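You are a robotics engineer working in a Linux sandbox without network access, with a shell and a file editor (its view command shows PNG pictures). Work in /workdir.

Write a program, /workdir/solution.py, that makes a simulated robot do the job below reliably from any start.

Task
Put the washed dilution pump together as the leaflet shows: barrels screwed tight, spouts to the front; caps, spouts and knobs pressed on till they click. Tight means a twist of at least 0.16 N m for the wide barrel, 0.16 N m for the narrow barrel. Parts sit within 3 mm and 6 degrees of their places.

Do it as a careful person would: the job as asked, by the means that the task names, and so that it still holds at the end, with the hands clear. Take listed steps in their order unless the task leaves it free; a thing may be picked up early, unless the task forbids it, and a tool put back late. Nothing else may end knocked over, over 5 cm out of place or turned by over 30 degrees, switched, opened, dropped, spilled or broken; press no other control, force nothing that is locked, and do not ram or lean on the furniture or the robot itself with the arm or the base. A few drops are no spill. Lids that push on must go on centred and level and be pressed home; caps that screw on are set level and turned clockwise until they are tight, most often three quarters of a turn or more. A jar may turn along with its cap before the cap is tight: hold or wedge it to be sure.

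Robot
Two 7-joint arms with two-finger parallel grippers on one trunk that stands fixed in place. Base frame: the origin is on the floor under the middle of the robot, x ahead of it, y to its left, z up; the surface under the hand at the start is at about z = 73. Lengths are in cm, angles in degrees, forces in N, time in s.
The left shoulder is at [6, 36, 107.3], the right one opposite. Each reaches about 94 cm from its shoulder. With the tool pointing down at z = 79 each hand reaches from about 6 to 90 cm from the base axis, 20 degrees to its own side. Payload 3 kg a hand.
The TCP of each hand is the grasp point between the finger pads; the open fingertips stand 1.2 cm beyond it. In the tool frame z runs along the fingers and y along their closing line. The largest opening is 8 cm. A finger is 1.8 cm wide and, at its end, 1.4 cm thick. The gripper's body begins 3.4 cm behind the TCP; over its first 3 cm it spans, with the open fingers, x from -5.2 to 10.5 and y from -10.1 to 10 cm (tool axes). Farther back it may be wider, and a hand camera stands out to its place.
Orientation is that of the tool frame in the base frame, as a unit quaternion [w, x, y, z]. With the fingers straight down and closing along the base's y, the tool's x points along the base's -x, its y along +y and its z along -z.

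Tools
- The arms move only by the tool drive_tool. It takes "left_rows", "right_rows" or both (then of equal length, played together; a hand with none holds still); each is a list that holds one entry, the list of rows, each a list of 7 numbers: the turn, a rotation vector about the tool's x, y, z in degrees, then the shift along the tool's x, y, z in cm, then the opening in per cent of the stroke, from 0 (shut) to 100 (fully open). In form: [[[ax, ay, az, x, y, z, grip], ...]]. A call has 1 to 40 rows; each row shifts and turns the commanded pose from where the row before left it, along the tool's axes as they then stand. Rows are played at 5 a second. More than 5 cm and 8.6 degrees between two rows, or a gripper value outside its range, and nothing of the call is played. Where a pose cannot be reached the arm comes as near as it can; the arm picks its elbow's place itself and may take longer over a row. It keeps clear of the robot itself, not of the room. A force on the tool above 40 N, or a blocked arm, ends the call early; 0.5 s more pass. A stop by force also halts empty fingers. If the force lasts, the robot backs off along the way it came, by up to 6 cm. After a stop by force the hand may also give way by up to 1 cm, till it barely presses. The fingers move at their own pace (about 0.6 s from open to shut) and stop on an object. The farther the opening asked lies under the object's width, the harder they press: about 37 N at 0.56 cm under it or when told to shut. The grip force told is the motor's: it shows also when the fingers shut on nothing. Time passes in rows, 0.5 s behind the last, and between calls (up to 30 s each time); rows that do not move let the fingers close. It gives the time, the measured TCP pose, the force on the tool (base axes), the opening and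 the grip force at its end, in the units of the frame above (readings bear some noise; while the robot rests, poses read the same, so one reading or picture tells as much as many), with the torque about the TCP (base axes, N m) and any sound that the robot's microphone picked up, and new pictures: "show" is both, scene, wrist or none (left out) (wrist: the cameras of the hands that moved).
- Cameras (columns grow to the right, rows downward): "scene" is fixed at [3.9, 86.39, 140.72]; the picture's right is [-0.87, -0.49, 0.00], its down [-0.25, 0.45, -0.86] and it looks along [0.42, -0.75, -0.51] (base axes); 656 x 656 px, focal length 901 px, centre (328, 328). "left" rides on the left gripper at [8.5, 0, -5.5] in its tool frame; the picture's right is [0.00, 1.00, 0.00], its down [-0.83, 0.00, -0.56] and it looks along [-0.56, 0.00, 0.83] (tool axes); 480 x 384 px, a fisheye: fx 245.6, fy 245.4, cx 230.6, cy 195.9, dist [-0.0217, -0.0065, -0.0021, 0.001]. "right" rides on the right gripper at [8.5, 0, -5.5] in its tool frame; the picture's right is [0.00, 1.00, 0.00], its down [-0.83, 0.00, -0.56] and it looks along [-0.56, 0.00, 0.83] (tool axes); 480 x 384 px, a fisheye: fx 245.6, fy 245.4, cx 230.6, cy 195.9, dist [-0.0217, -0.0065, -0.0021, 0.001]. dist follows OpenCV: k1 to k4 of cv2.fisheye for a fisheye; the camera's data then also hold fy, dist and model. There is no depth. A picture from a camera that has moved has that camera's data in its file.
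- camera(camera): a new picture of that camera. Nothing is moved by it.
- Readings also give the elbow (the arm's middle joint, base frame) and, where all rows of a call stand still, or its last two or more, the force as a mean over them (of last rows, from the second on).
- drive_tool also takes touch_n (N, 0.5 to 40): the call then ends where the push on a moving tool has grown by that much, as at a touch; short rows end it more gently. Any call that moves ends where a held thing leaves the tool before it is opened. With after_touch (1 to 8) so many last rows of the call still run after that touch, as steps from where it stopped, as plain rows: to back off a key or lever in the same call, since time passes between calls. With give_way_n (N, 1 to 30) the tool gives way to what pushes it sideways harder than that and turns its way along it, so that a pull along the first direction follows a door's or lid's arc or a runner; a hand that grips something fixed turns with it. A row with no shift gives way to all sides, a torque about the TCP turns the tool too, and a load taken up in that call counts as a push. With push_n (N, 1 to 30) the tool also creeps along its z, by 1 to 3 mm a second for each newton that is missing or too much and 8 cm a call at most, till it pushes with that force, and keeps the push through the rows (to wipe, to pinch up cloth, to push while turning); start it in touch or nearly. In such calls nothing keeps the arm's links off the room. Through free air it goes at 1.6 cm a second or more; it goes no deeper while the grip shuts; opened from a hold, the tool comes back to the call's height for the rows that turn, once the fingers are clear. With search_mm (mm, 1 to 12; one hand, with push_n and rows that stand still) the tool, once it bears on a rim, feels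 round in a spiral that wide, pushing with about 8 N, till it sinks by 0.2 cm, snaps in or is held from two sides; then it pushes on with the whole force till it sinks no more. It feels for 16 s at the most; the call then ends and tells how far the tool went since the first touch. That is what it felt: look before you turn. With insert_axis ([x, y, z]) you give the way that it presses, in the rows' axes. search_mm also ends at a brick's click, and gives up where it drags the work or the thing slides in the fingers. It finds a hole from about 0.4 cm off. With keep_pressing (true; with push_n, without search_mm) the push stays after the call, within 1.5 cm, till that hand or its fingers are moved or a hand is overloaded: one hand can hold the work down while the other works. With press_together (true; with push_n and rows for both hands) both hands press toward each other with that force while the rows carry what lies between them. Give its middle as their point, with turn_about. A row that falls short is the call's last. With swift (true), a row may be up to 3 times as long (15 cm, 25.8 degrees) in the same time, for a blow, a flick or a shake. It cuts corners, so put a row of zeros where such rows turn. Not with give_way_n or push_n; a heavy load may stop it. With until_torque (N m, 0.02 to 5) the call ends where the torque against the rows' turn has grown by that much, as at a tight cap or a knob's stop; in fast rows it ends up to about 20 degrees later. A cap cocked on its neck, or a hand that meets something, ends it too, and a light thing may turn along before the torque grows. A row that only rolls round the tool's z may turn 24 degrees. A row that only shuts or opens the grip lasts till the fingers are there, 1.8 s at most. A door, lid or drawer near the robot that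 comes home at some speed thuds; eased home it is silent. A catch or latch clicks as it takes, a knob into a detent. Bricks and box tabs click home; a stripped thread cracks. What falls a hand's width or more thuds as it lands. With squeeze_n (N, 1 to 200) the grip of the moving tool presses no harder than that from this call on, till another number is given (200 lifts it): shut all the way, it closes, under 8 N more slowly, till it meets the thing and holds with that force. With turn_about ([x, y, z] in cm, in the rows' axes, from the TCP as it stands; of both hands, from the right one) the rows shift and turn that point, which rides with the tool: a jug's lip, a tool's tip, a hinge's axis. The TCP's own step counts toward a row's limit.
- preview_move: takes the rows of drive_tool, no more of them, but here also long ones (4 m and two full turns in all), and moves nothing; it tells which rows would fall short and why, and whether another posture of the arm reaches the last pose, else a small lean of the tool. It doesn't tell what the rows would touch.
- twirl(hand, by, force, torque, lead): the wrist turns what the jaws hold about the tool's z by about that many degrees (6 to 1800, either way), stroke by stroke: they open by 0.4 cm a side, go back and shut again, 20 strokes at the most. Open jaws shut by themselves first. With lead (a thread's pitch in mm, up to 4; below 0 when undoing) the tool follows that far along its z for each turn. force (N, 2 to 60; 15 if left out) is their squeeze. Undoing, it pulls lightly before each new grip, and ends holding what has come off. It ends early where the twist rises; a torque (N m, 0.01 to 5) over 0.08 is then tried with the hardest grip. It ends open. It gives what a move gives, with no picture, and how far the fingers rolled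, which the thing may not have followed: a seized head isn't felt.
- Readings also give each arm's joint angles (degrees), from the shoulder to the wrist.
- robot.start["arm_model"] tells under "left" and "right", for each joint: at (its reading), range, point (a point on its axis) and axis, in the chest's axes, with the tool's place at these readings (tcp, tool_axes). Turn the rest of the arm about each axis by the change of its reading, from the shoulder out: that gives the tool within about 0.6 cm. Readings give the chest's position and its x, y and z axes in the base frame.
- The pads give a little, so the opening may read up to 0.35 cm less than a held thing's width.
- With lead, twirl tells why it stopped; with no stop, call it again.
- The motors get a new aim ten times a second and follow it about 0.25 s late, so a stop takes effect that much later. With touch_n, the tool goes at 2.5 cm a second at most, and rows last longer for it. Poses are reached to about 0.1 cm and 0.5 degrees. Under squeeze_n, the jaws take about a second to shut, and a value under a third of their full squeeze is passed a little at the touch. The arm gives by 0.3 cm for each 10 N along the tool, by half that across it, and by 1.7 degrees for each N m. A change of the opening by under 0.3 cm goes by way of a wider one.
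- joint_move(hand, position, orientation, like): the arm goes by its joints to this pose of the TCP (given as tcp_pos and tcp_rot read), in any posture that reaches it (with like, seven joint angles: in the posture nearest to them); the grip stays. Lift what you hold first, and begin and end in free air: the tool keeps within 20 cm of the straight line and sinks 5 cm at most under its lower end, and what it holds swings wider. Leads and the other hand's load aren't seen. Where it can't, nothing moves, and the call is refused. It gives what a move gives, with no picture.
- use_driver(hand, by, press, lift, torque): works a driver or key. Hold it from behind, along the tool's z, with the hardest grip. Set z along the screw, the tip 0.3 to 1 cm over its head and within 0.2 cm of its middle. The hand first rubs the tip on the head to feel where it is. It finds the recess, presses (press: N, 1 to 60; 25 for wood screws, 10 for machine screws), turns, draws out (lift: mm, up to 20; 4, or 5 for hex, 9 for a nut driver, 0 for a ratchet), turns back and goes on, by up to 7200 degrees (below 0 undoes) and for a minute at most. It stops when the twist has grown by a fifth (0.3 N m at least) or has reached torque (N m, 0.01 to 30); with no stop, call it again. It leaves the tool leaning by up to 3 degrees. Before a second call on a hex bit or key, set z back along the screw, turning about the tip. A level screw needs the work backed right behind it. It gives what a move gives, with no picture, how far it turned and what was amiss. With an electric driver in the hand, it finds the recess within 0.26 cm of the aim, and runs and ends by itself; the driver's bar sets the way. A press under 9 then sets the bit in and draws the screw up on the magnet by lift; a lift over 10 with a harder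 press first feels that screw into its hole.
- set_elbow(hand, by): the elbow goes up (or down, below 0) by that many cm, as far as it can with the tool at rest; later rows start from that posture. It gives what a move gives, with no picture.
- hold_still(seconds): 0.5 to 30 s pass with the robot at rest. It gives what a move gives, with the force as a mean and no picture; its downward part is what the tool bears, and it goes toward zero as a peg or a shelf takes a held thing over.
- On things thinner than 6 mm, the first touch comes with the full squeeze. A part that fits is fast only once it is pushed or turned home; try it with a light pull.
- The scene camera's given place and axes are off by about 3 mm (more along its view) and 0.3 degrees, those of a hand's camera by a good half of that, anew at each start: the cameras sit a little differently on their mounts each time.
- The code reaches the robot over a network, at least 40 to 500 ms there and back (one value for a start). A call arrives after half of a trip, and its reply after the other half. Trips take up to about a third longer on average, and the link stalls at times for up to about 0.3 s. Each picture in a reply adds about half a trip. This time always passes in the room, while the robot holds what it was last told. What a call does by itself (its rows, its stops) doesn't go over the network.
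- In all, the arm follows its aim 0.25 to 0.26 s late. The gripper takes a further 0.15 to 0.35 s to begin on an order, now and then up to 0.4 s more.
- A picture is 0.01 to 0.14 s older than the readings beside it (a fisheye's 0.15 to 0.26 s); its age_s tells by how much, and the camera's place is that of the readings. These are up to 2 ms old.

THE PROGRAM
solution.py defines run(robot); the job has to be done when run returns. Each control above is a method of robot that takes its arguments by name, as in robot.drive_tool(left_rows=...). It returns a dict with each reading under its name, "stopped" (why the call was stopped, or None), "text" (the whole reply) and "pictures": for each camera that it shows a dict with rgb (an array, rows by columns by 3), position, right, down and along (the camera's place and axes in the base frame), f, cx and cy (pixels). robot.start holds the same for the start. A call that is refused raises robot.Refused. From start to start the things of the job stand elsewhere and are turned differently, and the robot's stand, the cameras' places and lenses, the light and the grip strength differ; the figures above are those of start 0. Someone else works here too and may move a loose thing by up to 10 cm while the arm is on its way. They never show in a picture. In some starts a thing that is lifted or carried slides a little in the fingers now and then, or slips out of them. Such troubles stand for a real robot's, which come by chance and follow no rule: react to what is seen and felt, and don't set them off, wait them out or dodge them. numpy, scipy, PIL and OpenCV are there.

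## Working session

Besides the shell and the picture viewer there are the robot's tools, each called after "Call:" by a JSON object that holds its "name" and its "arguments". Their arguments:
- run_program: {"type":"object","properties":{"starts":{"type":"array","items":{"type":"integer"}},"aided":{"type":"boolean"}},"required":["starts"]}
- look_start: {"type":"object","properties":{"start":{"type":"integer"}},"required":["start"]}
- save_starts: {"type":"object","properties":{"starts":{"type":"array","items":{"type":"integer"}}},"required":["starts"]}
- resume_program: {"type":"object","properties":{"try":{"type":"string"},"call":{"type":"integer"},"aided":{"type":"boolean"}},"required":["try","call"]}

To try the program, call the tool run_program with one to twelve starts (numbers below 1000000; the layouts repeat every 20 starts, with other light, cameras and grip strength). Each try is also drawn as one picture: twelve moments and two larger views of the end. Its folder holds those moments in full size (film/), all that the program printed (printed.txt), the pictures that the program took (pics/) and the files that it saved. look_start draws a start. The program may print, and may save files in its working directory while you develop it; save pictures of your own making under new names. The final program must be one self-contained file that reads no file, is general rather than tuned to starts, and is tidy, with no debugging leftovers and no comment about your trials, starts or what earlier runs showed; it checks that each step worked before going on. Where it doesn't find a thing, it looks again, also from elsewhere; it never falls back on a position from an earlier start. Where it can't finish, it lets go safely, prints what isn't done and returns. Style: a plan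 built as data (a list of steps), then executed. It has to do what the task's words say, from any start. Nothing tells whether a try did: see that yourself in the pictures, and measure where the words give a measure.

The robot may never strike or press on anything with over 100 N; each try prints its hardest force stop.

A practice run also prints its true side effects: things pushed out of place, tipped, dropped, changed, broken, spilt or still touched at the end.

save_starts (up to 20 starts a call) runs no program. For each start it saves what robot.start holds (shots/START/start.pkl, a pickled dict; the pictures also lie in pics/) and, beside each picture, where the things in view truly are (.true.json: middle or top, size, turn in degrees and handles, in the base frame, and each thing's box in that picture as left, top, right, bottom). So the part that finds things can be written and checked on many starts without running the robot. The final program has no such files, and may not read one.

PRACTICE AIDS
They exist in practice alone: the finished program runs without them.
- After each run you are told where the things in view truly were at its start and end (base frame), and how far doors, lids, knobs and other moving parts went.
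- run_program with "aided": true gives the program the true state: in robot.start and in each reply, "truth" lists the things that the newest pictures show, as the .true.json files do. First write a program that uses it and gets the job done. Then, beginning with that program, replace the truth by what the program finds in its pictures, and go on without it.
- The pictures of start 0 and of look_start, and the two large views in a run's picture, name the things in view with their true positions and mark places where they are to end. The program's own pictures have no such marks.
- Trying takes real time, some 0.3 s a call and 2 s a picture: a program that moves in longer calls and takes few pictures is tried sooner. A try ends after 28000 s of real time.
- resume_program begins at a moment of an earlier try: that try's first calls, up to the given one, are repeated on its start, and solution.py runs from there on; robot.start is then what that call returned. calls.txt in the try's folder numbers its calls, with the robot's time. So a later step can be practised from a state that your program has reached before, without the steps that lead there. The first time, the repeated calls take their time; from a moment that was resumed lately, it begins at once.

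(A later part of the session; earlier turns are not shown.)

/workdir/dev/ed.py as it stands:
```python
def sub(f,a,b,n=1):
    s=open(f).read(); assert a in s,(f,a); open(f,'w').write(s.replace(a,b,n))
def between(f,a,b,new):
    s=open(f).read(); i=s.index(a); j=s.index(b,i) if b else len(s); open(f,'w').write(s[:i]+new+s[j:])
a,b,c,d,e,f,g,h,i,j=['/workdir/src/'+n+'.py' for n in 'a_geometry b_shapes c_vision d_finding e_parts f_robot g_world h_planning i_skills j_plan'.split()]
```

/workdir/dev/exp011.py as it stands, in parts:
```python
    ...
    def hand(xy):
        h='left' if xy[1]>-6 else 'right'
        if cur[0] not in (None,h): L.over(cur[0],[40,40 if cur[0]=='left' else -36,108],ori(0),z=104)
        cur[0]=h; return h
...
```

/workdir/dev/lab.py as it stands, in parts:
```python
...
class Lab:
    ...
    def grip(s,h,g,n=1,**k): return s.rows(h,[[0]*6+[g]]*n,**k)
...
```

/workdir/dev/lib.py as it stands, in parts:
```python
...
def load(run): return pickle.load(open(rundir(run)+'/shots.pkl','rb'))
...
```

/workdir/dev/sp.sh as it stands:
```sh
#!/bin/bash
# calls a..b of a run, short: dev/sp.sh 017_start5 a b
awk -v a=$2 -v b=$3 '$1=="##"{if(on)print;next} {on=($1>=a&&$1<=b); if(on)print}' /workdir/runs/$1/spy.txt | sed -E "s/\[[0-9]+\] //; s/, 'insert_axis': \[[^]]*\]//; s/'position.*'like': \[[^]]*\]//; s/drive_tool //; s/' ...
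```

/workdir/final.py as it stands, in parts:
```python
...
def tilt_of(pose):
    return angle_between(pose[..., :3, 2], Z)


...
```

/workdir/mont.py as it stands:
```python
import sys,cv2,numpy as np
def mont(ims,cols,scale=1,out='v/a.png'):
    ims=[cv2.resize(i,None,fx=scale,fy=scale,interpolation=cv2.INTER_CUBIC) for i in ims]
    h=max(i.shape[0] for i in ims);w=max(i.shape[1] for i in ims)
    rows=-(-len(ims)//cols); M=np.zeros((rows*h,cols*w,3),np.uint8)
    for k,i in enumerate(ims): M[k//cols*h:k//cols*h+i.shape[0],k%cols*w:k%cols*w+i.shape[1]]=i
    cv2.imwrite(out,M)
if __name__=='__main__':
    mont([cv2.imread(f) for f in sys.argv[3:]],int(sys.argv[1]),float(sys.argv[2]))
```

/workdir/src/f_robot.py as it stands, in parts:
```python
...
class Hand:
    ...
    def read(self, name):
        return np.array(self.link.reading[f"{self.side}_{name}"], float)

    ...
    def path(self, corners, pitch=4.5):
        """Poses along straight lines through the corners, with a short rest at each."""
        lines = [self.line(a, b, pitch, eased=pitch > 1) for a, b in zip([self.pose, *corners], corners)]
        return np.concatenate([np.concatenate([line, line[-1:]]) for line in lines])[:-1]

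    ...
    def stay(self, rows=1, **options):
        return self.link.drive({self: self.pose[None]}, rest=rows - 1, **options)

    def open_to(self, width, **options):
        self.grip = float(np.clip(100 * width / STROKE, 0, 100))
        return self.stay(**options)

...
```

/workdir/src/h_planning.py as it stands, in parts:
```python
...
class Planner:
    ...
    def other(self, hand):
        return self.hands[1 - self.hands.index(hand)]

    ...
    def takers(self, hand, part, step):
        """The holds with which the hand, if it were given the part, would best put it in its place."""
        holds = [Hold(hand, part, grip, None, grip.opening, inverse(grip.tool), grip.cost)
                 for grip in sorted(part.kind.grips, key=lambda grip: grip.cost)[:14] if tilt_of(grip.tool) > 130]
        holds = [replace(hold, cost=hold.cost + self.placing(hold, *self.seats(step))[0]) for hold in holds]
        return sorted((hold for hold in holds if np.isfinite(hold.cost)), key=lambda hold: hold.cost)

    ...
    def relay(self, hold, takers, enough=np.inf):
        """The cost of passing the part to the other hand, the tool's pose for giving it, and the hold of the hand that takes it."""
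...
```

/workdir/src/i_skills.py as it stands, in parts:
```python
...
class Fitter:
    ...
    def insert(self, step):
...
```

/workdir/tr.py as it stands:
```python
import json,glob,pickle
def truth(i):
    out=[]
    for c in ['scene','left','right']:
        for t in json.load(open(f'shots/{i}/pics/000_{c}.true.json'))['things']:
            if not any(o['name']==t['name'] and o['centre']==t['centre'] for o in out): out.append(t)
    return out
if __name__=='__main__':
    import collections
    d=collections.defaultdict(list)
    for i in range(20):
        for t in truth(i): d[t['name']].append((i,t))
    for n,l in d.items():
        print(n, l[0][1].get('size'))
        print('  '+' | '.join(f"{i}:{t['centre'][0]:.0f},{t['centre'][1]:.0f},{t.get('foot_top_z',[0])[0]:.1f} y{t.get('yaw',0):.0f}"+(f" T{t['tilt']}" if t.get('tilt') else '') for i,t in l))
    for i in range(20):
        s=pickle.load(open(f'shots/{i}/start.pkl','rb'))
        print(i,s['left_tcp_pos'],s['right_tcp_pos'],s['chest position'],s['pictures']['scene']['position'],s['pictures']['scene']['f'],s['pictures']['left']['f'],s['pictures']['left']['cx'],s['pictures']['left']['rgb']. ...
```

```bash
cd /workdir; dev/sp.sh 022_start228 42 54 230; dev/sp.sh 022_start228 360 383 200; dev/sp.sh 022_start230 301 346 200
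```

```text
42 t147.5 joint_move {} l [66.66,3.24,86.39] F[0.0,-0.2,-0.1] T[0.01,0.01,-0.03] o3.12 g0.1 
43 t148.5 {n: 1,show: wrist} l [66.66,3.24,86.4] F[-1.3,-0.9,-0.3] T[-0.03,-0.03,0.05] o3.12 g0.1 
44 t152.0 joint_move {} l [70.09,1.49,84.72] F[-0.2,-0.6,0.4] T[0.0,0.0,-0.03] o3.12 g0.1 
45 t153.0 {n: 1,show: wrist} l [70.1,1.49,84.73] F[0.4,0.3,0.4] T[0.01,-0.04,-0.02] o3.12 g0.1 
## recognise small ball 13 0.6s [(19,left),(20,left)] (at [68.16 0.45 74.41] err [-0.04 -0.05 0.01] tilt 0/0,0.89)
## take left cost 1.0 tilt 0 yaw -165 pitch 0 w 1.2 [68.16 0.45 75.08]
46 t156.6 joint_move {} l [68.16,0.44,78.84] F[-0.6,-1.0,-0.2] T[-0.03,-0.05,0.02] o3.12 g0.1 
47 t158.1 {n: 2,show: wrist} l [68.16,0.45,78.88] F[-0.1,-0.3,0.1] T[-0.05,0.0,-0.03] o2.44 g0.0 
48 t161.6 {n: 12,touch_n: 4} l [68.21,0.37,75.03] F[0.1,-0.3,0.9] T[0.01,0.02,0.04] o2.44 g0.1 
49 t162.8 {n: 1} l [68.16,0.38,75.06] F[-0.5,0.3,-0.1] T[-0.01,0.01,-0.01] o1.45 g3.8 stopped in row 1 (left hand): the force on the tool passed its limit at 40 N (the readings are from after the stop)
50 t165.1 {n: 7} l [68.2,0.39,78.04] F[0.9,-0.4,-0.2] T[0.0,-0.01,-0.02] o1.0 g35.3 
51 t166.3 {n: 1} l [67.97,0.47,80.88] F[0.4,0.1,-0.6] T[-0.02,0.03,-0.01] o1.0 g35.0 
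52 t170.2 joint_move {} l [54.57,-11.54,83.97] F[0.1,0.2,0.3] T[0.0,0.0,-0.02] o1.0 g35.0 
53 t171.2 {n: 1,show: wrist} l [54.59,-11.53,83.98] F[-0.1,0.3,0.7] T[-0.01,0.0,-0.01] o1.0 g34.7 
## in hand 0.0 [(22,left)] [0. 0. 0.] [0. 0. 0.] 0.11 at [ 54.59 -11.55 83.33] err [-0.01 -0.05 0.53] tilt 0/15
54 t174.1 {n: 8,touch_n: 4.0} l [54.55,-11.45,81.57] F[0.4,-1.1,0.3] T[-0.03,0.01,0.01] o1.0 g35.2 
360 t1229.5 {n: 4,touch_n: 4.0} r [54.59,-2.47,92.04] F[-0.2,-0.5,0.2] T[0.02,0.0,-0.02] o2.03 g35.1 
361 t1230.9 {n: 3,touch_n: 4.0} r [54.55,-2.63,92.07] F[0.2,-0.5,-0.1] T[0.03,0.0,0.01] o2.03 g35.5 
362 t1233.1 {n: 8,touch_n: 3} r [54.62,-2.62,90.63] F[0.6,0.0,0.1] T[0.01,-0.09,0.02] o2.03 g34.7 heard: snap | TOUCH 7
## sink True [ 0.05 -0.06 -0.04] tilt 0 click
363 t1234.5 {n: 2} r [54.63,-2.63,90.63] F[-0.1,1.0,-0.2] T[0.03,-0.02,0.0] o3.4 g0.0 
364 t1237.8 {n: 12,show: wrist} r [54.62,-2.55,97.61] F[0.2,-0.3,0.4] T[-0.02,0.03,0.0] o3.4 g0.0 
## base 0.30->0.30 True [0. 0. 0.] [(97,right)]
## seated True [(97,right)] 0.76 at [54.56 -2.52 89.95] err [ 0.06 0.08 -0.05] tilt 0/0
## knob: in place
365 t1240.5 joint_move {} r [78.38,-21.86,86.63] F[0.2,-1.0,-0.2] T[-0.04,0.03,-0.04] o3.4 g0.1 
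366 t1241.5 {n: 1,show: wrist} r [78.28,-21.85,86.67] F[-0.2,0.3,0.0] T[0.02,-0.01,-0.01] o3.4 g0.0 
367 t1245.1 joint_move {} r [80.03,-18.35,85.01] F[-0.5,-0.6,0.2] T[0.0,0.03,0.01] o3.4 g0.0 
368 t1246.1 {n: 1,show: wrist} r [80.03,-18.35,85.04] F[0.0,-1.0,0.2] T[-0.01,0.01,-0.03] o3.4 g0.1 
## recognise knob 13 1.5s [(98,right),(99,right)] (at [ 81.05 -20.25 74.81] err [-0.05 0.05 0.11] tilt 4/0,0.64)
## take right cost 0.6 tilt 4 yaw 2 pitch 0 w 2.1 [ 81.07 -20.19 75.57]
369 t1251.0 joint_move {} r [81.1,-20.07,80.07] F[-0.3,-0.2,-0.2] T[-0.01,0.01,0.02] o3.4 g0.1 
370 t1252.2 {n: 2,show: wrist} r [81.11,-20.09,80.01] F[-0.2,-0.1,0.2] T[-0.05,-0.02,0.02] o3.4 g0.0 
371 t1255.9 {n: 13,touch_n: 4} r [81.02,-19.98,75.64] F[1.0,-0.1,0.6] T[0.04,-0.03,0.01] o3.4 g0.0 
372 t1257.3 {n: 3,touch_n: 4.0} r [80.99,-20.25,75.5] F[0.3,0.1,0.0] T[0.0,0.01,-0.02] o3.4 g0.1 
373 t1258.8 {n: 3,touch_n: 4.0} r [81.08,-20.19,75.51] F[-0.5,0.5,0.3] T[-0.01,-0.01,0.01] o3.4 g0.1 
374 t1260.2 {n: 1} r [81.07,-20.19,75.5] F[0.4,-0.5,0.7] T[0.01,-0.01,0.02] o1.97 g35.5 
375 t1262.4 {n: 7} r [81.18,-20.31,78.38] F[0.3,0.1,0.9] T[-0.02,0.04,-0.04] o1.97 g35.4 
376 t1265.5 joint_move {} r [54.53,-11.55,94.45] F[-0.4,0.6,0.3] T[-0.02,-0.03,-0.04] o1.97 g34.8 
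377 t1266.5 {n: 1,show: wrist} r [54.57,-11.54,94.45] F[-0.2,0.4,-0.4] T[0.03,-0.03,0.0] o1.97 g34.9 
## in hand 0.0 [(101,right)] [0. 0. 0.] [0. 0. 0.] 0.47 at [ 54.57 -11.55 93.76] err [-0.03 -0.05 -0.04] tilt 0/4
378 t1269.1 {n: 7,touch_n: 4.0} r [54.6,-11.59,92.18] F[-0.3,-0.2,0.3] T[-0.01,0.02,0.0] o1.97 g35.1 
379 t1271.5 {n: 9,touch_n: 3} r [54.65,-11.52,90.68] F[0.2,0.1,-0.7] T[-0.11,-0.11,0.02] o1.97 g34.7 heard: snap | TOUCH 8
## sink True [0.07 0.01 0.03] tilt 0 click
380 t1273.1 {n: 2} r [54.65,-11.51,90.68] F[0.5,0.1,-0.2] T[0.01,0.0,0.02] o3.38 g0.0 
381 t1276.4 {n: 12,show: wrist} r [54.73,-11.52,97.75] F[-0.2,-1.2,0.2] T[0.01,0.0,-0.04] o3.38 g0.1 
## seated True [(102,right)] 0.69 at [ 54.57 -11.52 89.95] err [ 0.07 -0.02 -0.05] tilt 0/0
## knob: in place
382 t1281.0 joint_move {} r [39.03,-44.97,114.01] F[0.1,1.0,-0.6] T[-0.01,0.01,-0.01] o3.38 g0.1 
## the pump is put together
383 t1281.0 camera {camera: scene} taken
## cpu 164 MB 388
301 t1118.0 {n: 1,show: wrist} l [46.57,40.19,88.14] F[-0.3,0.0,0.1] T[-0.01,-0.01,0.02] o1.83 g0.1 
## recognise knob 13 1.6s [(87,left),(88,left)] (at [51.3 40.17 74.09] err [ 0. -0.03 0.09] tilt 84/83,0.61)
302 t1124.2 joint_move {} l [52.26,40.73,91.16] F[0.1,-0.4,-0.3] T[0.0,-0.01,0.01] o1.83 g0.1 
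303 t1125.4 {n: 1,show: wrist} l [52.25,40.74,91.17] F[-0.1,-0.1,0.3] T[0.02,0.0,0.0] o1.83 g0.0 
## recognise knob 13 2.1s [(87,left),(88,left),(89,left)] (at [51.3 40.14 74.16] err [ 0. -0.06 0.16] tilt 85/83,0.61)
## pairing 0.0s inf False
## pairing 0.0s inf False
## holds 3.1s 15
## pairing 0.0s inf False
## pairing 1.5s 69.3 True
## choose 5s stand
## take left cost 18.1 tilt 0 yaw 42 pitch 85 w 2.534143151914315 [52.3 38.37 75.08]
304 t1137.9 joint_move {} l [52.35,38.38,87.12] F[-0.3,-1.2,0.9] T[-0.01,-0.01,-0.01] o1.83 g0.0 
305 t1142.7 {n: 19,touch_n: 4.0} l [52.28,38.4,79.17] F[0.3,-0.8,-0.2] T[0.02,-0.01,0.01] o7.79 g0.1 
306 t1144.1 {n: 2,show: wrist} l [52.28,38.4,79.18] F[0.0,0.2,0.0] T[0.0,-0.02,0.0] o7.79 g0.0 
307 t1148.1 {n: 13,touch_n: 4} l [52.3,38.37,75.01] F[-0.1,0.3,-0.4] T[0.03,0.02,-0.03] o7.79 g0.0 
308 t1150.1 {n: 1} l [52.33,38.32,75.01] F[0.5,0.1,-0.6] T[0.01,0.02,0.01] o0.01 g20.4 
309 t1151.9 {n: 1} l [52.32,38.32,75.01] F[0.6,0.2,0.6] T[0.0,-0.02,-0.02] o7.82 g0.0 
310 t1154.2 {n: 6} l [52.31,38.43,78.06] F[-0.1,0.2,-0.3] T[0.01,0.05,0.02] o7.82 g0.1 
## the fingers did not get the knob
311 t1155.9 {n: 2} l [52.32,38.35,81.09] F[-1.4,0.2,0.3] T[0.01,-0.01,-0.01] o7.82 g0.1 
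312 t1157.5 joint_move {} l [49.68,37.28,86.02] F[-0.1,-0.2,0.0] T[-0.01,-0.02,0.0] o7.82 g0.0 
313 t1158.8 {n: 1,show: wrist} l [49.69,37.29,86.01] F[0.2,-0.2,-0.6] T[-0.01,0.0,0.0] o7.82 g0.1 
314 t1162.8 joint_move {} l [51.06,40.49,89.11] F[0.0,0.5,-0.4] T[-0.02,0.0,0.03] o7.82 g0.1 
315 t1164.0 {n: 1,show: wrist} l [51.06,40.5,89.11] F[-0.7,0.6,-0.9] T[0.01,0.01,-0.02] o7.82 g0.0 
## recognise knob 13 1.6s [(91,left),(92,left)] (at [55.44 41.19 74.06] err [-0.06 -0.01 0.06] tilt 82/83,0.56)
316 t1168.2 joint_move {} l [45.45,41.24,88.02] F[-0.2,0.4,0.0] T[0.01,0.04,-0.03] o7.82 g0.1 
317 t1169.4 {n: 1,show: wrist} l [45.47,41.24,88.01] F[-1.1,1.0,0.4] T[-0.02,0.02,-0.04] o7.82 g0.1 
## recognise knob 13 2.1s [(91,left),(92,left),(93,left)] (at [55.43 41.19 74.09] err [-0.07 -0.01 0.09] tilt 83/83,0.57)
## pairing 0.0s inf False
## pairing 0.0s inf False
## pairing 0.0s inf False
## pairing 1.1s 66.9 True
## choose 4s stand
## take left cost 12.3 tilt 30 yaw -96 pitch 103 w 2.536554340989042 [57.38 41.09 74.58]
318 t1177.6 {n: 2} l [45.48,41.25,91.08] F[0.2,-0.3,-0.6] T[-0.01,-0.03,-0.01] o7.82 g0.1 
319 t1180.1 joint_move {} l [57.35,40.12,80.8] F[0.1,0.6,0.3] T[0.0,0.0,0.03] o7.82 g0.2 
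320 t1182.1 {n: 5,touch_n: 4.0} l [57.38,40.08,79.42] F[0.1,0.8,0.9] T[-0.02,0.0,0.03] o7.82 g0.0 
321 t1183.5 {n: 2,show: wrist} l [57.38,40.09,79.43] F[0.6,0.8,0.1] T[0.02,-0.01,-0.02] o7.82 g0.1 
322 t1187.9 {n: 15,touch_n: 4} l [57.46,41.08,74.55] F[0.1,0.1,-0.4] T[-0.05,-0.01,-0.01] o7.82 g0.0 
323 t1190.1 {n: 1} l [57.44,41.1,74.56] F[-0.3,0.2,0.2] T[0.0,-0.01,-0.01] o1.83 g26.2 
324 t1192.2 {n: 1} l [57.44,41.11,74.56] F[-0.4,0.5,0.0] T[0.02,0.0,0.01] o7.73 g0.0 
325 t1194.4 {n: 6} l [57.41,40.09,77.28] F[0.3,-0.3,-1.2] T[-0.02,0.01,0.02] o7.73 g0.1 
## the fingers did not get the knob
326 t1196.1 {n: 2} l [57.42,40.08,81.83] F[-0.6,-0.1,0.4] T[-0.01,0.0,0.03] o7.73 g0.1 
327 t1198.7 joint_move {} l [55.48,40.78,86.42] F[-0.2,0.3,0.0] T[0.01,-0.01,0.01] o7.73 g0.1 
328 t1200.7 {n: 1,show: wrist} l [55.49,40.79,86.42] F[-0.1,0.2,0.7] T[0.02,0.0,0.03] o7.73 g0.1 
329 t1206.0 joint_move {} l [55.44,39.07,88.88] F[0.3,0.0,-0.5] T[-0.01,0.01,0.0] o7.73 g0.1 
330 t1207.6 {n: 3} l [55.41,39.1,84.28] F[0.3,-0.7,0.1] T[0.0,0.02,-0.03] o7.73 g0.1 
331 t1208.9 {n: 1,show: wrist} l [55.41,39.1,84.29] F[-0.5,-0.6,-1.0] T[-0.04,-0.05,0.02] o7.73 g0.1 
## recognise knob 13 1.6s [(95,left),(96,left)] (at [57.64 42.23 74.14] err [0.04 0.03 0.14] tilt 87/83,0.6)
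332 t1212.8 joint_move {} l [48.93,37.19,88.13] F[-0.8,0.8,-0.1] T[-0.01,-0.01,-0.03] o7.73 g0.1 
333 t1214.0 {n: 1,show: wrist} l [48.97,37.2,88.11] F[-0.1,0.0,0.7] T[-0.01,0.03,0.0] o7.73 g0.1 
## recognise knob 13 2.2s [(95,left),(96,left),(97,left)] (at [57.62 42.22 74.14] err [0.02 0.02 0.14] tilt 87/83,0.57)
## pairing 0.0s inf False
## pairing 0.0s inf False
## holds 3.7s 10
## pairing 0.0s inf False
## pairing 2.2s 65.0 True
## choose 6s stand
## take left cost 14.1 tilt 0 yaw -5 pitch 87 w 2.1439638663474554 [57.26 40.06 75.08]
334 t1225.3 joint_move {} l [57.21,40.04,87.06] F[0.1,0.6,-0.7] T[0.0,0.02,0.04] o7.73 g0.0 
335 t1227.0 {n: 3} l [57.34,40.1,82.11] F[0.7,0.0,-0.8] T[-0.02,-0.03,0.0] o7.73 g0.0 
336 t1229.8 {n: 9,touch_n: 4.0} l [57.24,40.01,78.98] F[-0.3,-0.3,-0.8] T[0.0,0.03,-0.01] o7.73 g0.0 
337 t1231.3 {n: 2,show: wrist} l [57.24,40.02,78.99] F[0.6,-0.3,-0.3] T[0.01,0.01,0.01] o7.73 g0.0 
338 t1235.2 {n: 12,touch_n: 4} l [57.2,40.13,75.07] F[-0.9,-0.7,0.1] T[0.01,0.02,0.01] o7.73 g0.0 
339 t1237.4 {n: 1} l [57.21,40.12,75.09] F[-1.4,-0.1,0.4] T[0.03,-0.02,0.0] o1.98 g26.0 
340 t1239.9 {n: 7} l [57.26,40.02,78.07] F[0.2,0.3,-0.8] T[-0.02,0.01,-0.01] o1.98 g25.8 
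341 t1242.4 {n: 4} l [57.22,40.04,86.09] F[-0.4,-0.2,-0.9] T[0.02,0.01,0.02] o1.96 g26.3 
342 t1245.1 joint_move {} l [72.24,10.18,77.78] F[0.1,-0.4,0.7] T[0.05,0.03,0.0] o1.95 g26.0 
343 t1246.3 {n: 1,show: wrist} l [72.24,10.28,77.79] F[-0.1,0.7,0.1] T[-0.01,0.0,0.02] o1.95 g25.7 
## in hand 0.0 [(99,left)] [0. 0. 0.] [0. 0. 0.] 0.36 at [72.22 9.87 76.84] err [-0.08 0.87 0.14] tilt 87/83
344 t1249.9 {n: 12,touch_n: 3} l [72.29,10.31,75.1] F[-0.4,-0.7,-0.1] T[0.0,-0.04,0.0] o1.95 g26.5 TOUCH 11
345 t1251.9 {n: 2} l [72.29,10.3,75.1] F[0.4,-0.5,0.8] T[-0.01,0.0,0.03] o3.47 g0.1 
346 t1254.3 {n: 7} l [72.31,10.33,79.04] F[0.8,-0.1,-0.6] T[0.03,0.01,-0.03] o3.47 g0.1 
## left it
```

View /workdir/runs/022_start228/film.png

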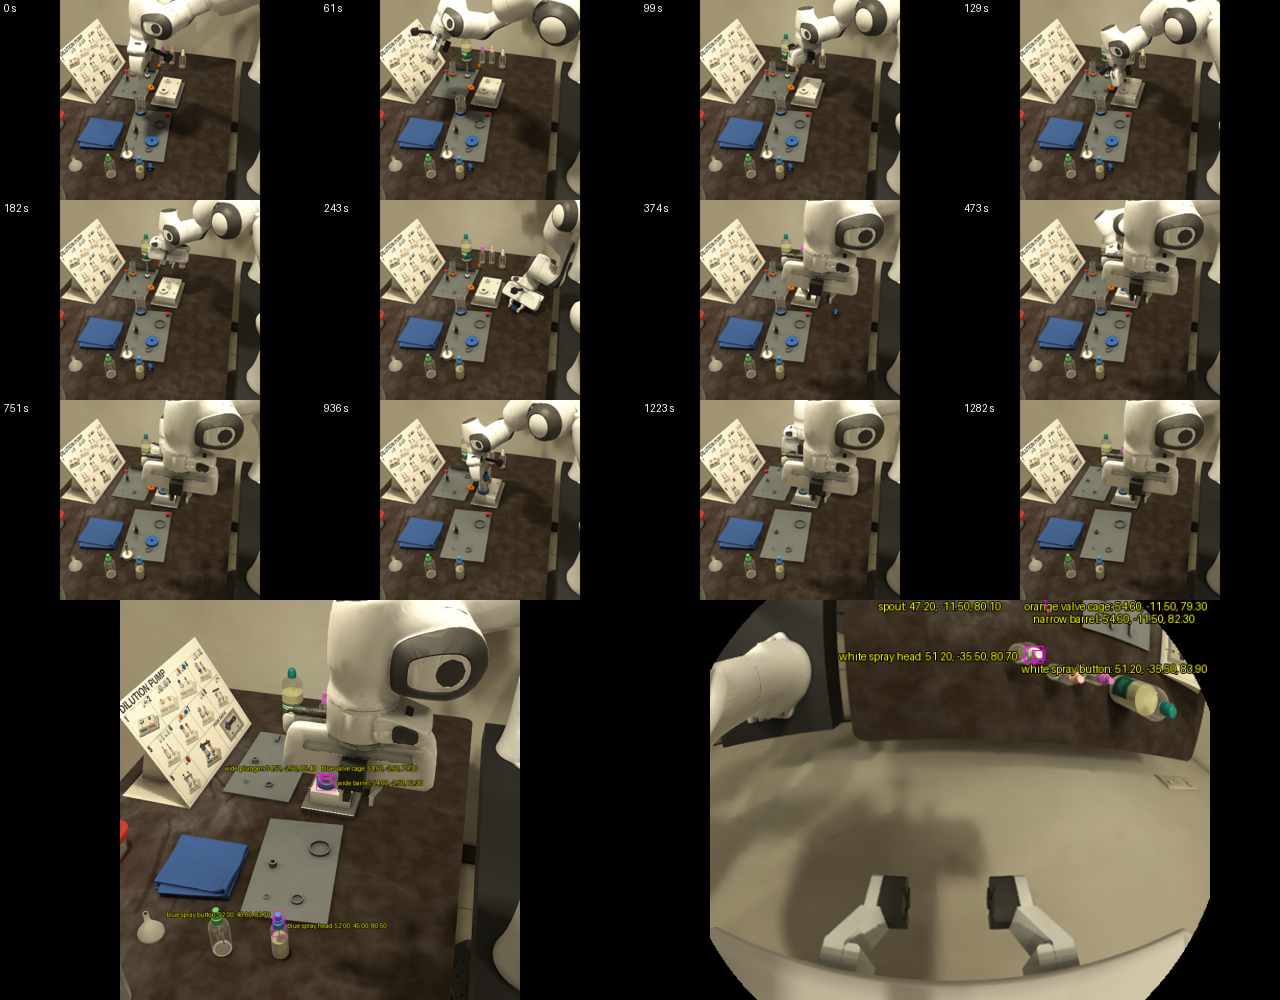

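```bash
cd /workdir; grep -H "passed its limit" runs/0{1,2}*/spy.txt | sed -E 's/stopped in row.*limit at/LIMIT/; s/\(the readings.*//; s#runs/##; s#/spy.txt##' | cut -c1-220; echo; grep -h -B3 "did not get the small ball" runs/019_start111/spy.txt runs/019_start114/spy.txt | cut -c1-200 | head -30;  grep -h -A8 "take.* w 1.2 " runs/019_start11[14]/spy.txt | grep -B8 -m2 "rows': 1}" | cut -c1-200 | tail -20
```

```text
011_start5:30 t72.9 [119] drive_tool {'right_rows': 11} r [66.2, -13.77, 79.71] F[-0.2, 0.7, 2.0] T[-0.13, 0.0, -0.01] o3.58 g0.1 LIMIT 40 N 
011_start5:32 t75.0 [122] drive_tool {'right_rows': 3} r [66.77, -13.58, 79.53] F[0.6, -0.4, 3.3] T[-0.04, 0.03, 0.01] o3.58 g0.1 LIMIT 56 N 
011_start5:33 t76.0 [123] drive_tool {'right_rows': 3} r [66.82, -13.34, 79.44] F[-0.6, 0.9, 4.7] T[-0.21, 0.04, -0.01] o3.58 g0.0 LIMIT 44 N 
011_start5:34 t77.2 [124] drive_tool {'right_rows': 3} r [67.18, -13.37, 79.28] F[-0.4, 0.3, 5.9] T[-0.29, 0.05, 0.0] o3.58 g0.0 LIMIT 58 N 
011_start5:35 t78.2 [125] drive_tool {'right_rows': 3} r [66.99, -13.38, 79.14] F[0.4, 1.7, 5.5] T[-0.31, 0.05, 0.04] o3.58 g0.1 LIMIT 43 N 
011_start5:36 t79.3 [126] drive_tool {'right_rows': 3} r [67.04, -13.47, 78.93] F[-0.3, 0.4, 5.8] T[-0.21, 0.1, -0.01] o3.58 g0.0 LIMIT 56 N 
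011_start5:37 t80.4 [127] drive_tool {'right_rows': 3} r [67.05, -13.5, 78.79] F[0.3, 0.5, 6.4] T[-0.4, 0.06, 0.01] o3.58 g0.1 LIMIT 54 N 
011_start5:329 t805.6 [1391] drive_tool {'left_rows': 10} l [52.02, 11.67, 82.91] F[0.7, -0.2, 0.1] T[0.0, -0.01, -0.05] o3.62 g0.1 hardest press of base, trunk or arm so far: 38 N | LIMIT 40 N 
011_start5:331 t807.7 [1399] drive_tool {'left_rows': 4} l [52.13, 11.15, 82.08] F[0.4, -1.9, -0.6] T[0.23, -0.04, 0.04] o3.62 g0.0 hardest press of base, trunk or arm so far: 38 N | LIMIT 78 N 
011_start5:332 t808.8 [1402] drive_tool {'left_rows': 4} l [52.5, 11.2, 81.62] F[0.2, -0.2, 0.4] T[0.0, -0.01, 0.03] o3.62 g0.1 hardest press of base, trunk or arm so far: 38 N | LIMIT 43 N 
011_start5:333 t809.8 [1405] drive_tool {'left_rows': 4} l [52.6, 10.83, 80.96] F[-1.2, 2.9, 1.0] T[-0.24, -0.05, -0.11] o3.62 g0.1 hardest press of base, trunk or arm so far: 38 N | LIMIT 48 N 
011_start9:28 t67.6 [115] drive_tool {'right_rows': 3} r [64.42, -17.05, 78.45] F[-0.3, -1.1, 2.6] T[-0.03, -0.07, 0.06] o3.6 g0.0 LIMIT 59 N 
011_start9:29 t68.6 [116] drive_tool {'right_rows': 3} r [64.74, -17.02, 78.34] F[0.2, 0.1, 3.7] T[-0.01, -0.01, -0.02] o3.6 g0.1 LIMIT 57 N 
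011_start9:30 t69.6 [117] drive_tool {'right_rows': 3} r [64.94, -16.94, 78.23] F[0.1, -0.4, 3.8] T[-0.06, -0.11, 0.0] o3.6 g0.1 LIMIT 61 N 
011_start9:31 t70.7 [119] drive_tool {'right_rows': 3} r [64.95, -16.93, 78.12] F[-1.5, 0.3, 4.7] T[-0.05, -0.17, 0.02] o3.6 g0.0 LIMIT 44 N 
011_start9:32 t71.7 [120] drive_tool {'right_rows': 3} r [65.08, -16.89, 77.98] F[-0.4, -0.4, 6.5] T[-0.09, -0.12, 0.02] o3.6 g0.1 LIMIT 52 N 
011_start9:33 t72.8 [121] drive_tool {'right_rows': 3} r [64.96, -16.91, 77.89] F[0.3, -0.6, 5.6] T[-0.05, -0.11, 0.02] o3.6 g0.0 LIMIT 53 N 
011_start9:215 t545.4 [843] drive_tool {'right_rows': 2} r [72.07, -10.8, 75.23] F[-0.8, 1.1, -0.3] T[-0.01, 0.02, 0.02] o5.23 g0.1 LIMIT 41 N 
018_start1:632 t1868.4 [3703] drive_tool {'right_rows': 6, 'push_n': 30, 'insert_axis': [-0.00800383191952969, -0.003991916169760436, 0.9999600008399825]} r [55.01, -11.25, 90.18] F[0.2, -0.5, 3.0] T[0.05, 0.04, 0.05] o1
019_start105:182 t530.4 [817] drive_tool {'left_rows': 1} l [48.53, 28.25, 75.04] F[-0.3, -0.5, -0.8] T[0.0, 0.0, 0.0] o5.52 g32.7 LIMIT 40 N 
020_start129:285 t918.8 [1252] drive_tool {'left_rows': 2} l [54.65, -2.48, 87.76] F[0.2, 0.1, 0.2] T[-0.01, -0.02, -0.03] o1.71 g0.0 LIMIT 40 N 
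020_start129:518 t1502.6 [2085] drive_tool {'right_rows': 15, 'touch_n': 4} r [38.79, -10.29, 74.34] F[-0.3, -0.1, 1.1] T[0.02, -0.02, -0.01] o2.21 g0.1 LIMIT 40 N 
022_start228:49 t162.8 [358] drive_tool {'left_rows': 1} l [68.16, 0.38, 75.06] F[-0.5, 0.3, -0.1] T[-0.01, 0.01, -0.01] o1.45 g3.8 LIMIT 40 N 

344 t911.2 [1275] drive_tool {'right_rows': 1} r [80.86, 0.24, 74.87] F[3.5, 3.1, 3.6] T[0.07, -0.01, -0.03] o0.01 g9.7 
345 t913.3 [1280] drive_tool {'right_rows': 1} r [80.86, 0.24, 74.85] F[-0.1, 0.8, 0.6] T[-0.03, 0.03, -0.02] o7.79 g0.0 
346 t915.3 [1282] drive_tool {'right_rows': 6} r [80.43, -0.1, 77.54] F[-0.2, 0.9, -0.4] T[0.01, 0.02, 0.04] o7.79 g0.1 
##   the fingers did not get the small ball
--
356 t896.1 [1296] drive_tool {'right_rows': 11, 'touch_n': 4} r [69.73, -22.18, 76.2] F[-0.1, 0.0, 0.8] T[-0.03, 0.02, -0.04] o2.48 g0.7 stopped in row 9 (right hand): the force on the tool changed by
357 t897.0 [1299] drive_tool {'right_rows': 1} r [69.73, -22.18, 76.2] F[0.3, 0.3, 1.3] T[-0.01, 0.0, -0.01] o2.52 g0.2 
358 t898.9 [1303] drive_tool {'right_rows': 6} r [70.21, -22.27, 79.14] F[0.0, -0.9, 0.0] T[-0.02, -0.01, -0.02] o2.5 g0.1 
##   the fingers did not get the small ball
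##   take left cost 0.1 tilt 1 yaw 64 pitch 0 w 1.2 [56.38 34.41 76.94]
235 t651.7 [950] joint_move {'position': [56.35790396316043, 34.39326589394761, 81.99751962763459], 'orientation': [0.0073022561316650825, -0.5181360640143291, 0.8552670182487213, 0.000154009960579867
236 t653.4 [951] drive_tool {'left_rows': 2} l [56.47, 34.36, 80.61] F[-0.2, -0.7, 0.6] T[0.0, -0.01, -0.01] o2.45 g0.1 
237 t654.6 [953] drive_tool {'left_rows': 2, 'show': 'wrist'} l [56.47, 34.36, 80.61] F[-0.4, 0.7, 0.3] T[0.01, 0.0, -0.01] o2.45 g0.0 
238 t658.1 [956] drive_tool {'left_rows': 12, 'touch_n': 4} l [56.24, 34.38, 76.88] F[-0.5, -0.5, 0.1] T[-0.02, -0.02, 0.02] o2.45 g0.1 
239 t659.5 [957] drive_tool {'left_rows': 3, 'touch_n': 4.0} l [56.41, 34.42, 76.87] F[0.2, -1.0, -0.7] T[0.01, 0.0, 0.01] o2.45 g0.1 
240 t660.7 [959] drive_tool {'left_rows': 1} l [56.41, 34.42, 76.87] F[0.5, -0.8, -0.2] T[0.03, 0.0, -0.03] o1.2 g19.8 
--
242 t665.7 [967] drive_tool {'left_rows': 6} l [56.42, 34.46, 89.9] F[0.4, -0.1, 0.1] T[-0.01, -0.02, -0.02] o1.2 g19.5 
--
##   take right cost 14.6 tilt 15 yaw 184 pitch 15 w 1.2 [80.9   0.08 74.5 ]
339 t895.7 [1254] joint_move {'position': [39.0, 45.0, 114.0], 'orientation': [0.0, -0.7071067811865475, 0.7071067811865477, 0.0], 'like': [-15.26632895788826, -39.66063368867514, -0.01599695046072156
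340 t902.8 [1262] joint_move {'position': [80.44966162314752, -0.1815067202994608, 78.27931372705314], 'orientation': [-0.033782664431261836, 0.9576621969425485, 0.25660481229257076, 0.126078620072519
341 t904.4 [1265] drive_tool {'right_rows': 2, 'show': 'wrist'} r [80.48, -0.16, 78.32] F[0.3, -0.2, 0.7] T[-0.02, -0.01, 0.03] o7.77 g0.1 
342 t907.9 [1269] drive_tool {'right_rows': 12, 'touch_n': 4} r [80.77, 0.02, 74.41] F[0.4, 0.4, 2.1] T[0.05, 0.02, -0.01] o7.74 g0.0 
343 t909.2 [1271] drive_tool {'right_rows': 3, 'touch_n': 4.0} r [80.73, 0.12, 74.52] F[-0.1, -0.3, -0.5] T[0.02, 0.0, 0.01] o7.76 g0.0 
344 t911.2 [1275] drive_tool {'right_rows': 1} r [80.86, 0.24, 74.87] F[3.5, 3.1, 3.6] T[0.07, -0.01, -0.03] o0.01 g9.7 
```

```bash
cd /workdir; cat > /tmp/e1.py <<'E'
exec(open('/workdir/dev/ed.py').read())
sub(f,'''    def open_to(self, width, **options):
        self.grip = float(np.clip(100 * width / STROKE, 0, 100))
        return self.stay(**options)''','''    def open_to(self, width, rows=1):
        self.grip = float(np.clip(100 * width / STROKE, 0, 100))
        if self.stay(rows).get("stopped"):
            self.stay(rows)''')
s=open('/workdir/t.py').read()
s=s.replace("""            if H:
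""","""            if H and aim and aim.relayed:
                cr,tool,H2=P.relay(H,P.takers(P.other(H.hand),p,step)); c=H.cost+cr; txt=f'RELAY {H.hand.side} pick {H.cost:.1f} tilt {180-tilt_of(H.tool):.0f} taker pitch {180-tilt_of(H2.inside):.0f} w{H2.grip.width}'
            elif H:
""")
open('/workdir/t.py','w').write(s)
E
python3 /tmp/e1.py; export OMP_NUM_THREADS=1; time python3 t.py 18; python3 - <<'E'
import sys; sys.path.insert(0,'/workdir')
from tr import truth
for t in truth(18): print(t['name'],t['centre'],t['yaw'],t['tilt'])
E
ls shots/18 shots/18/pics 2>/dev/null | head
```

```text
18 spout [ 75. -21.  77.] T4 49.1 STAGE right pick 0.1 tilt 4 w0.5 x0.3 | put tilt 4 4 | 8s
18 spout [57. 15. 77.] T4 22.9 HALT left pick 14.2 tilt 32 w0.5 x2.1 | put tilt 28 0 | 10s
18 knob [73.  2. 74.] T180 99.0  NONE, blocker knob | 31s
18 knob [74.  5. 74.] T149 65.6 STAGE left pick 11.2 tilt 15 w2.4254737587147073 x-0.10616633446867042 | put tilt 15 149 | 9s
large valve ball [67.5, -5.9, 73.9] -137.0 0
blue valve cage [85.1, -4.7, 75.1] 95.0 0
wide plunger [86.0, -35.7, 78.0] 23.0 17
small valve ball [58.4, -6.3, 73.6] -105.0 0
orange valve cage [62.5, -1.4, 74.3] -177.0 0
narrow plunger [67.0, 23.8, 78.5] 0.0 0
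handle bar [62.5, 29.8, 75.2] 0.0 0
wide barrel [74.8, -10.8, 78.0] 43.0 0
blue barrel cap [74.2, -29.1, 74.4] 103.0 0
spout [75.0, -21.3, 77.2] 0.0 4
red knob [73.4, 1.6, 73.9] 36.0 180
narrow barrel [59.2, 25.0, 78.0] 102.0 0
orange barrel cap [55.7, 1.0, 73.6] 180.0 0
spout [57.5, 15.2, 77.2] 0.0 4
red knob [73.9, 5.0, 74.2] 136.0 149
shots/18:
pics
start.pkl

shots/18/pics:
000_left.json
000_left.png
000_left.true.json
000_right.json
000_right.png
real	1m8.376s
user	1m6.538s
sys	0m1.756s
Traceback (most recent call last):
  File "<stdin>", line 3, in <module>
KeyError: 'yaw'
```

```bash
cd /workdir; python3 - <<'E'
import sys; sys.path.insert(0,'/workdir')
from mont import mont
import cv2,glob,pickle
S=pickle.load(open('runs/015_start18/shots.pkl','rb'))
ims=[S[0]['pictures']['scene']['rgb'][...,::-1][100:600,0:560]]
for k in (3,4,5,6):
    for n,p in S[k]['pictures'].items():
        if n=='left' and k in(4,6,3): ims.append(p['rgb'][...,::-1])
import numpy as np
ims=[cv2.resize(i,(600,500)) for i in ims[:4]]
cv2.imwrite('v/a.png',np.vstack([np.hstack(ims[:2]),np.hstack(ims[2:4])]))
E
ls runs/015_start18; tail -20 runs/015_start18/log.txt | cut -c1-200
```

```text
calls.txt
film
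film.png
log.txt
pics
printed.txt
shots.pkl
solution.py
spy.txt
states.pkl
[8 t25] cpu 2 MB 110
```

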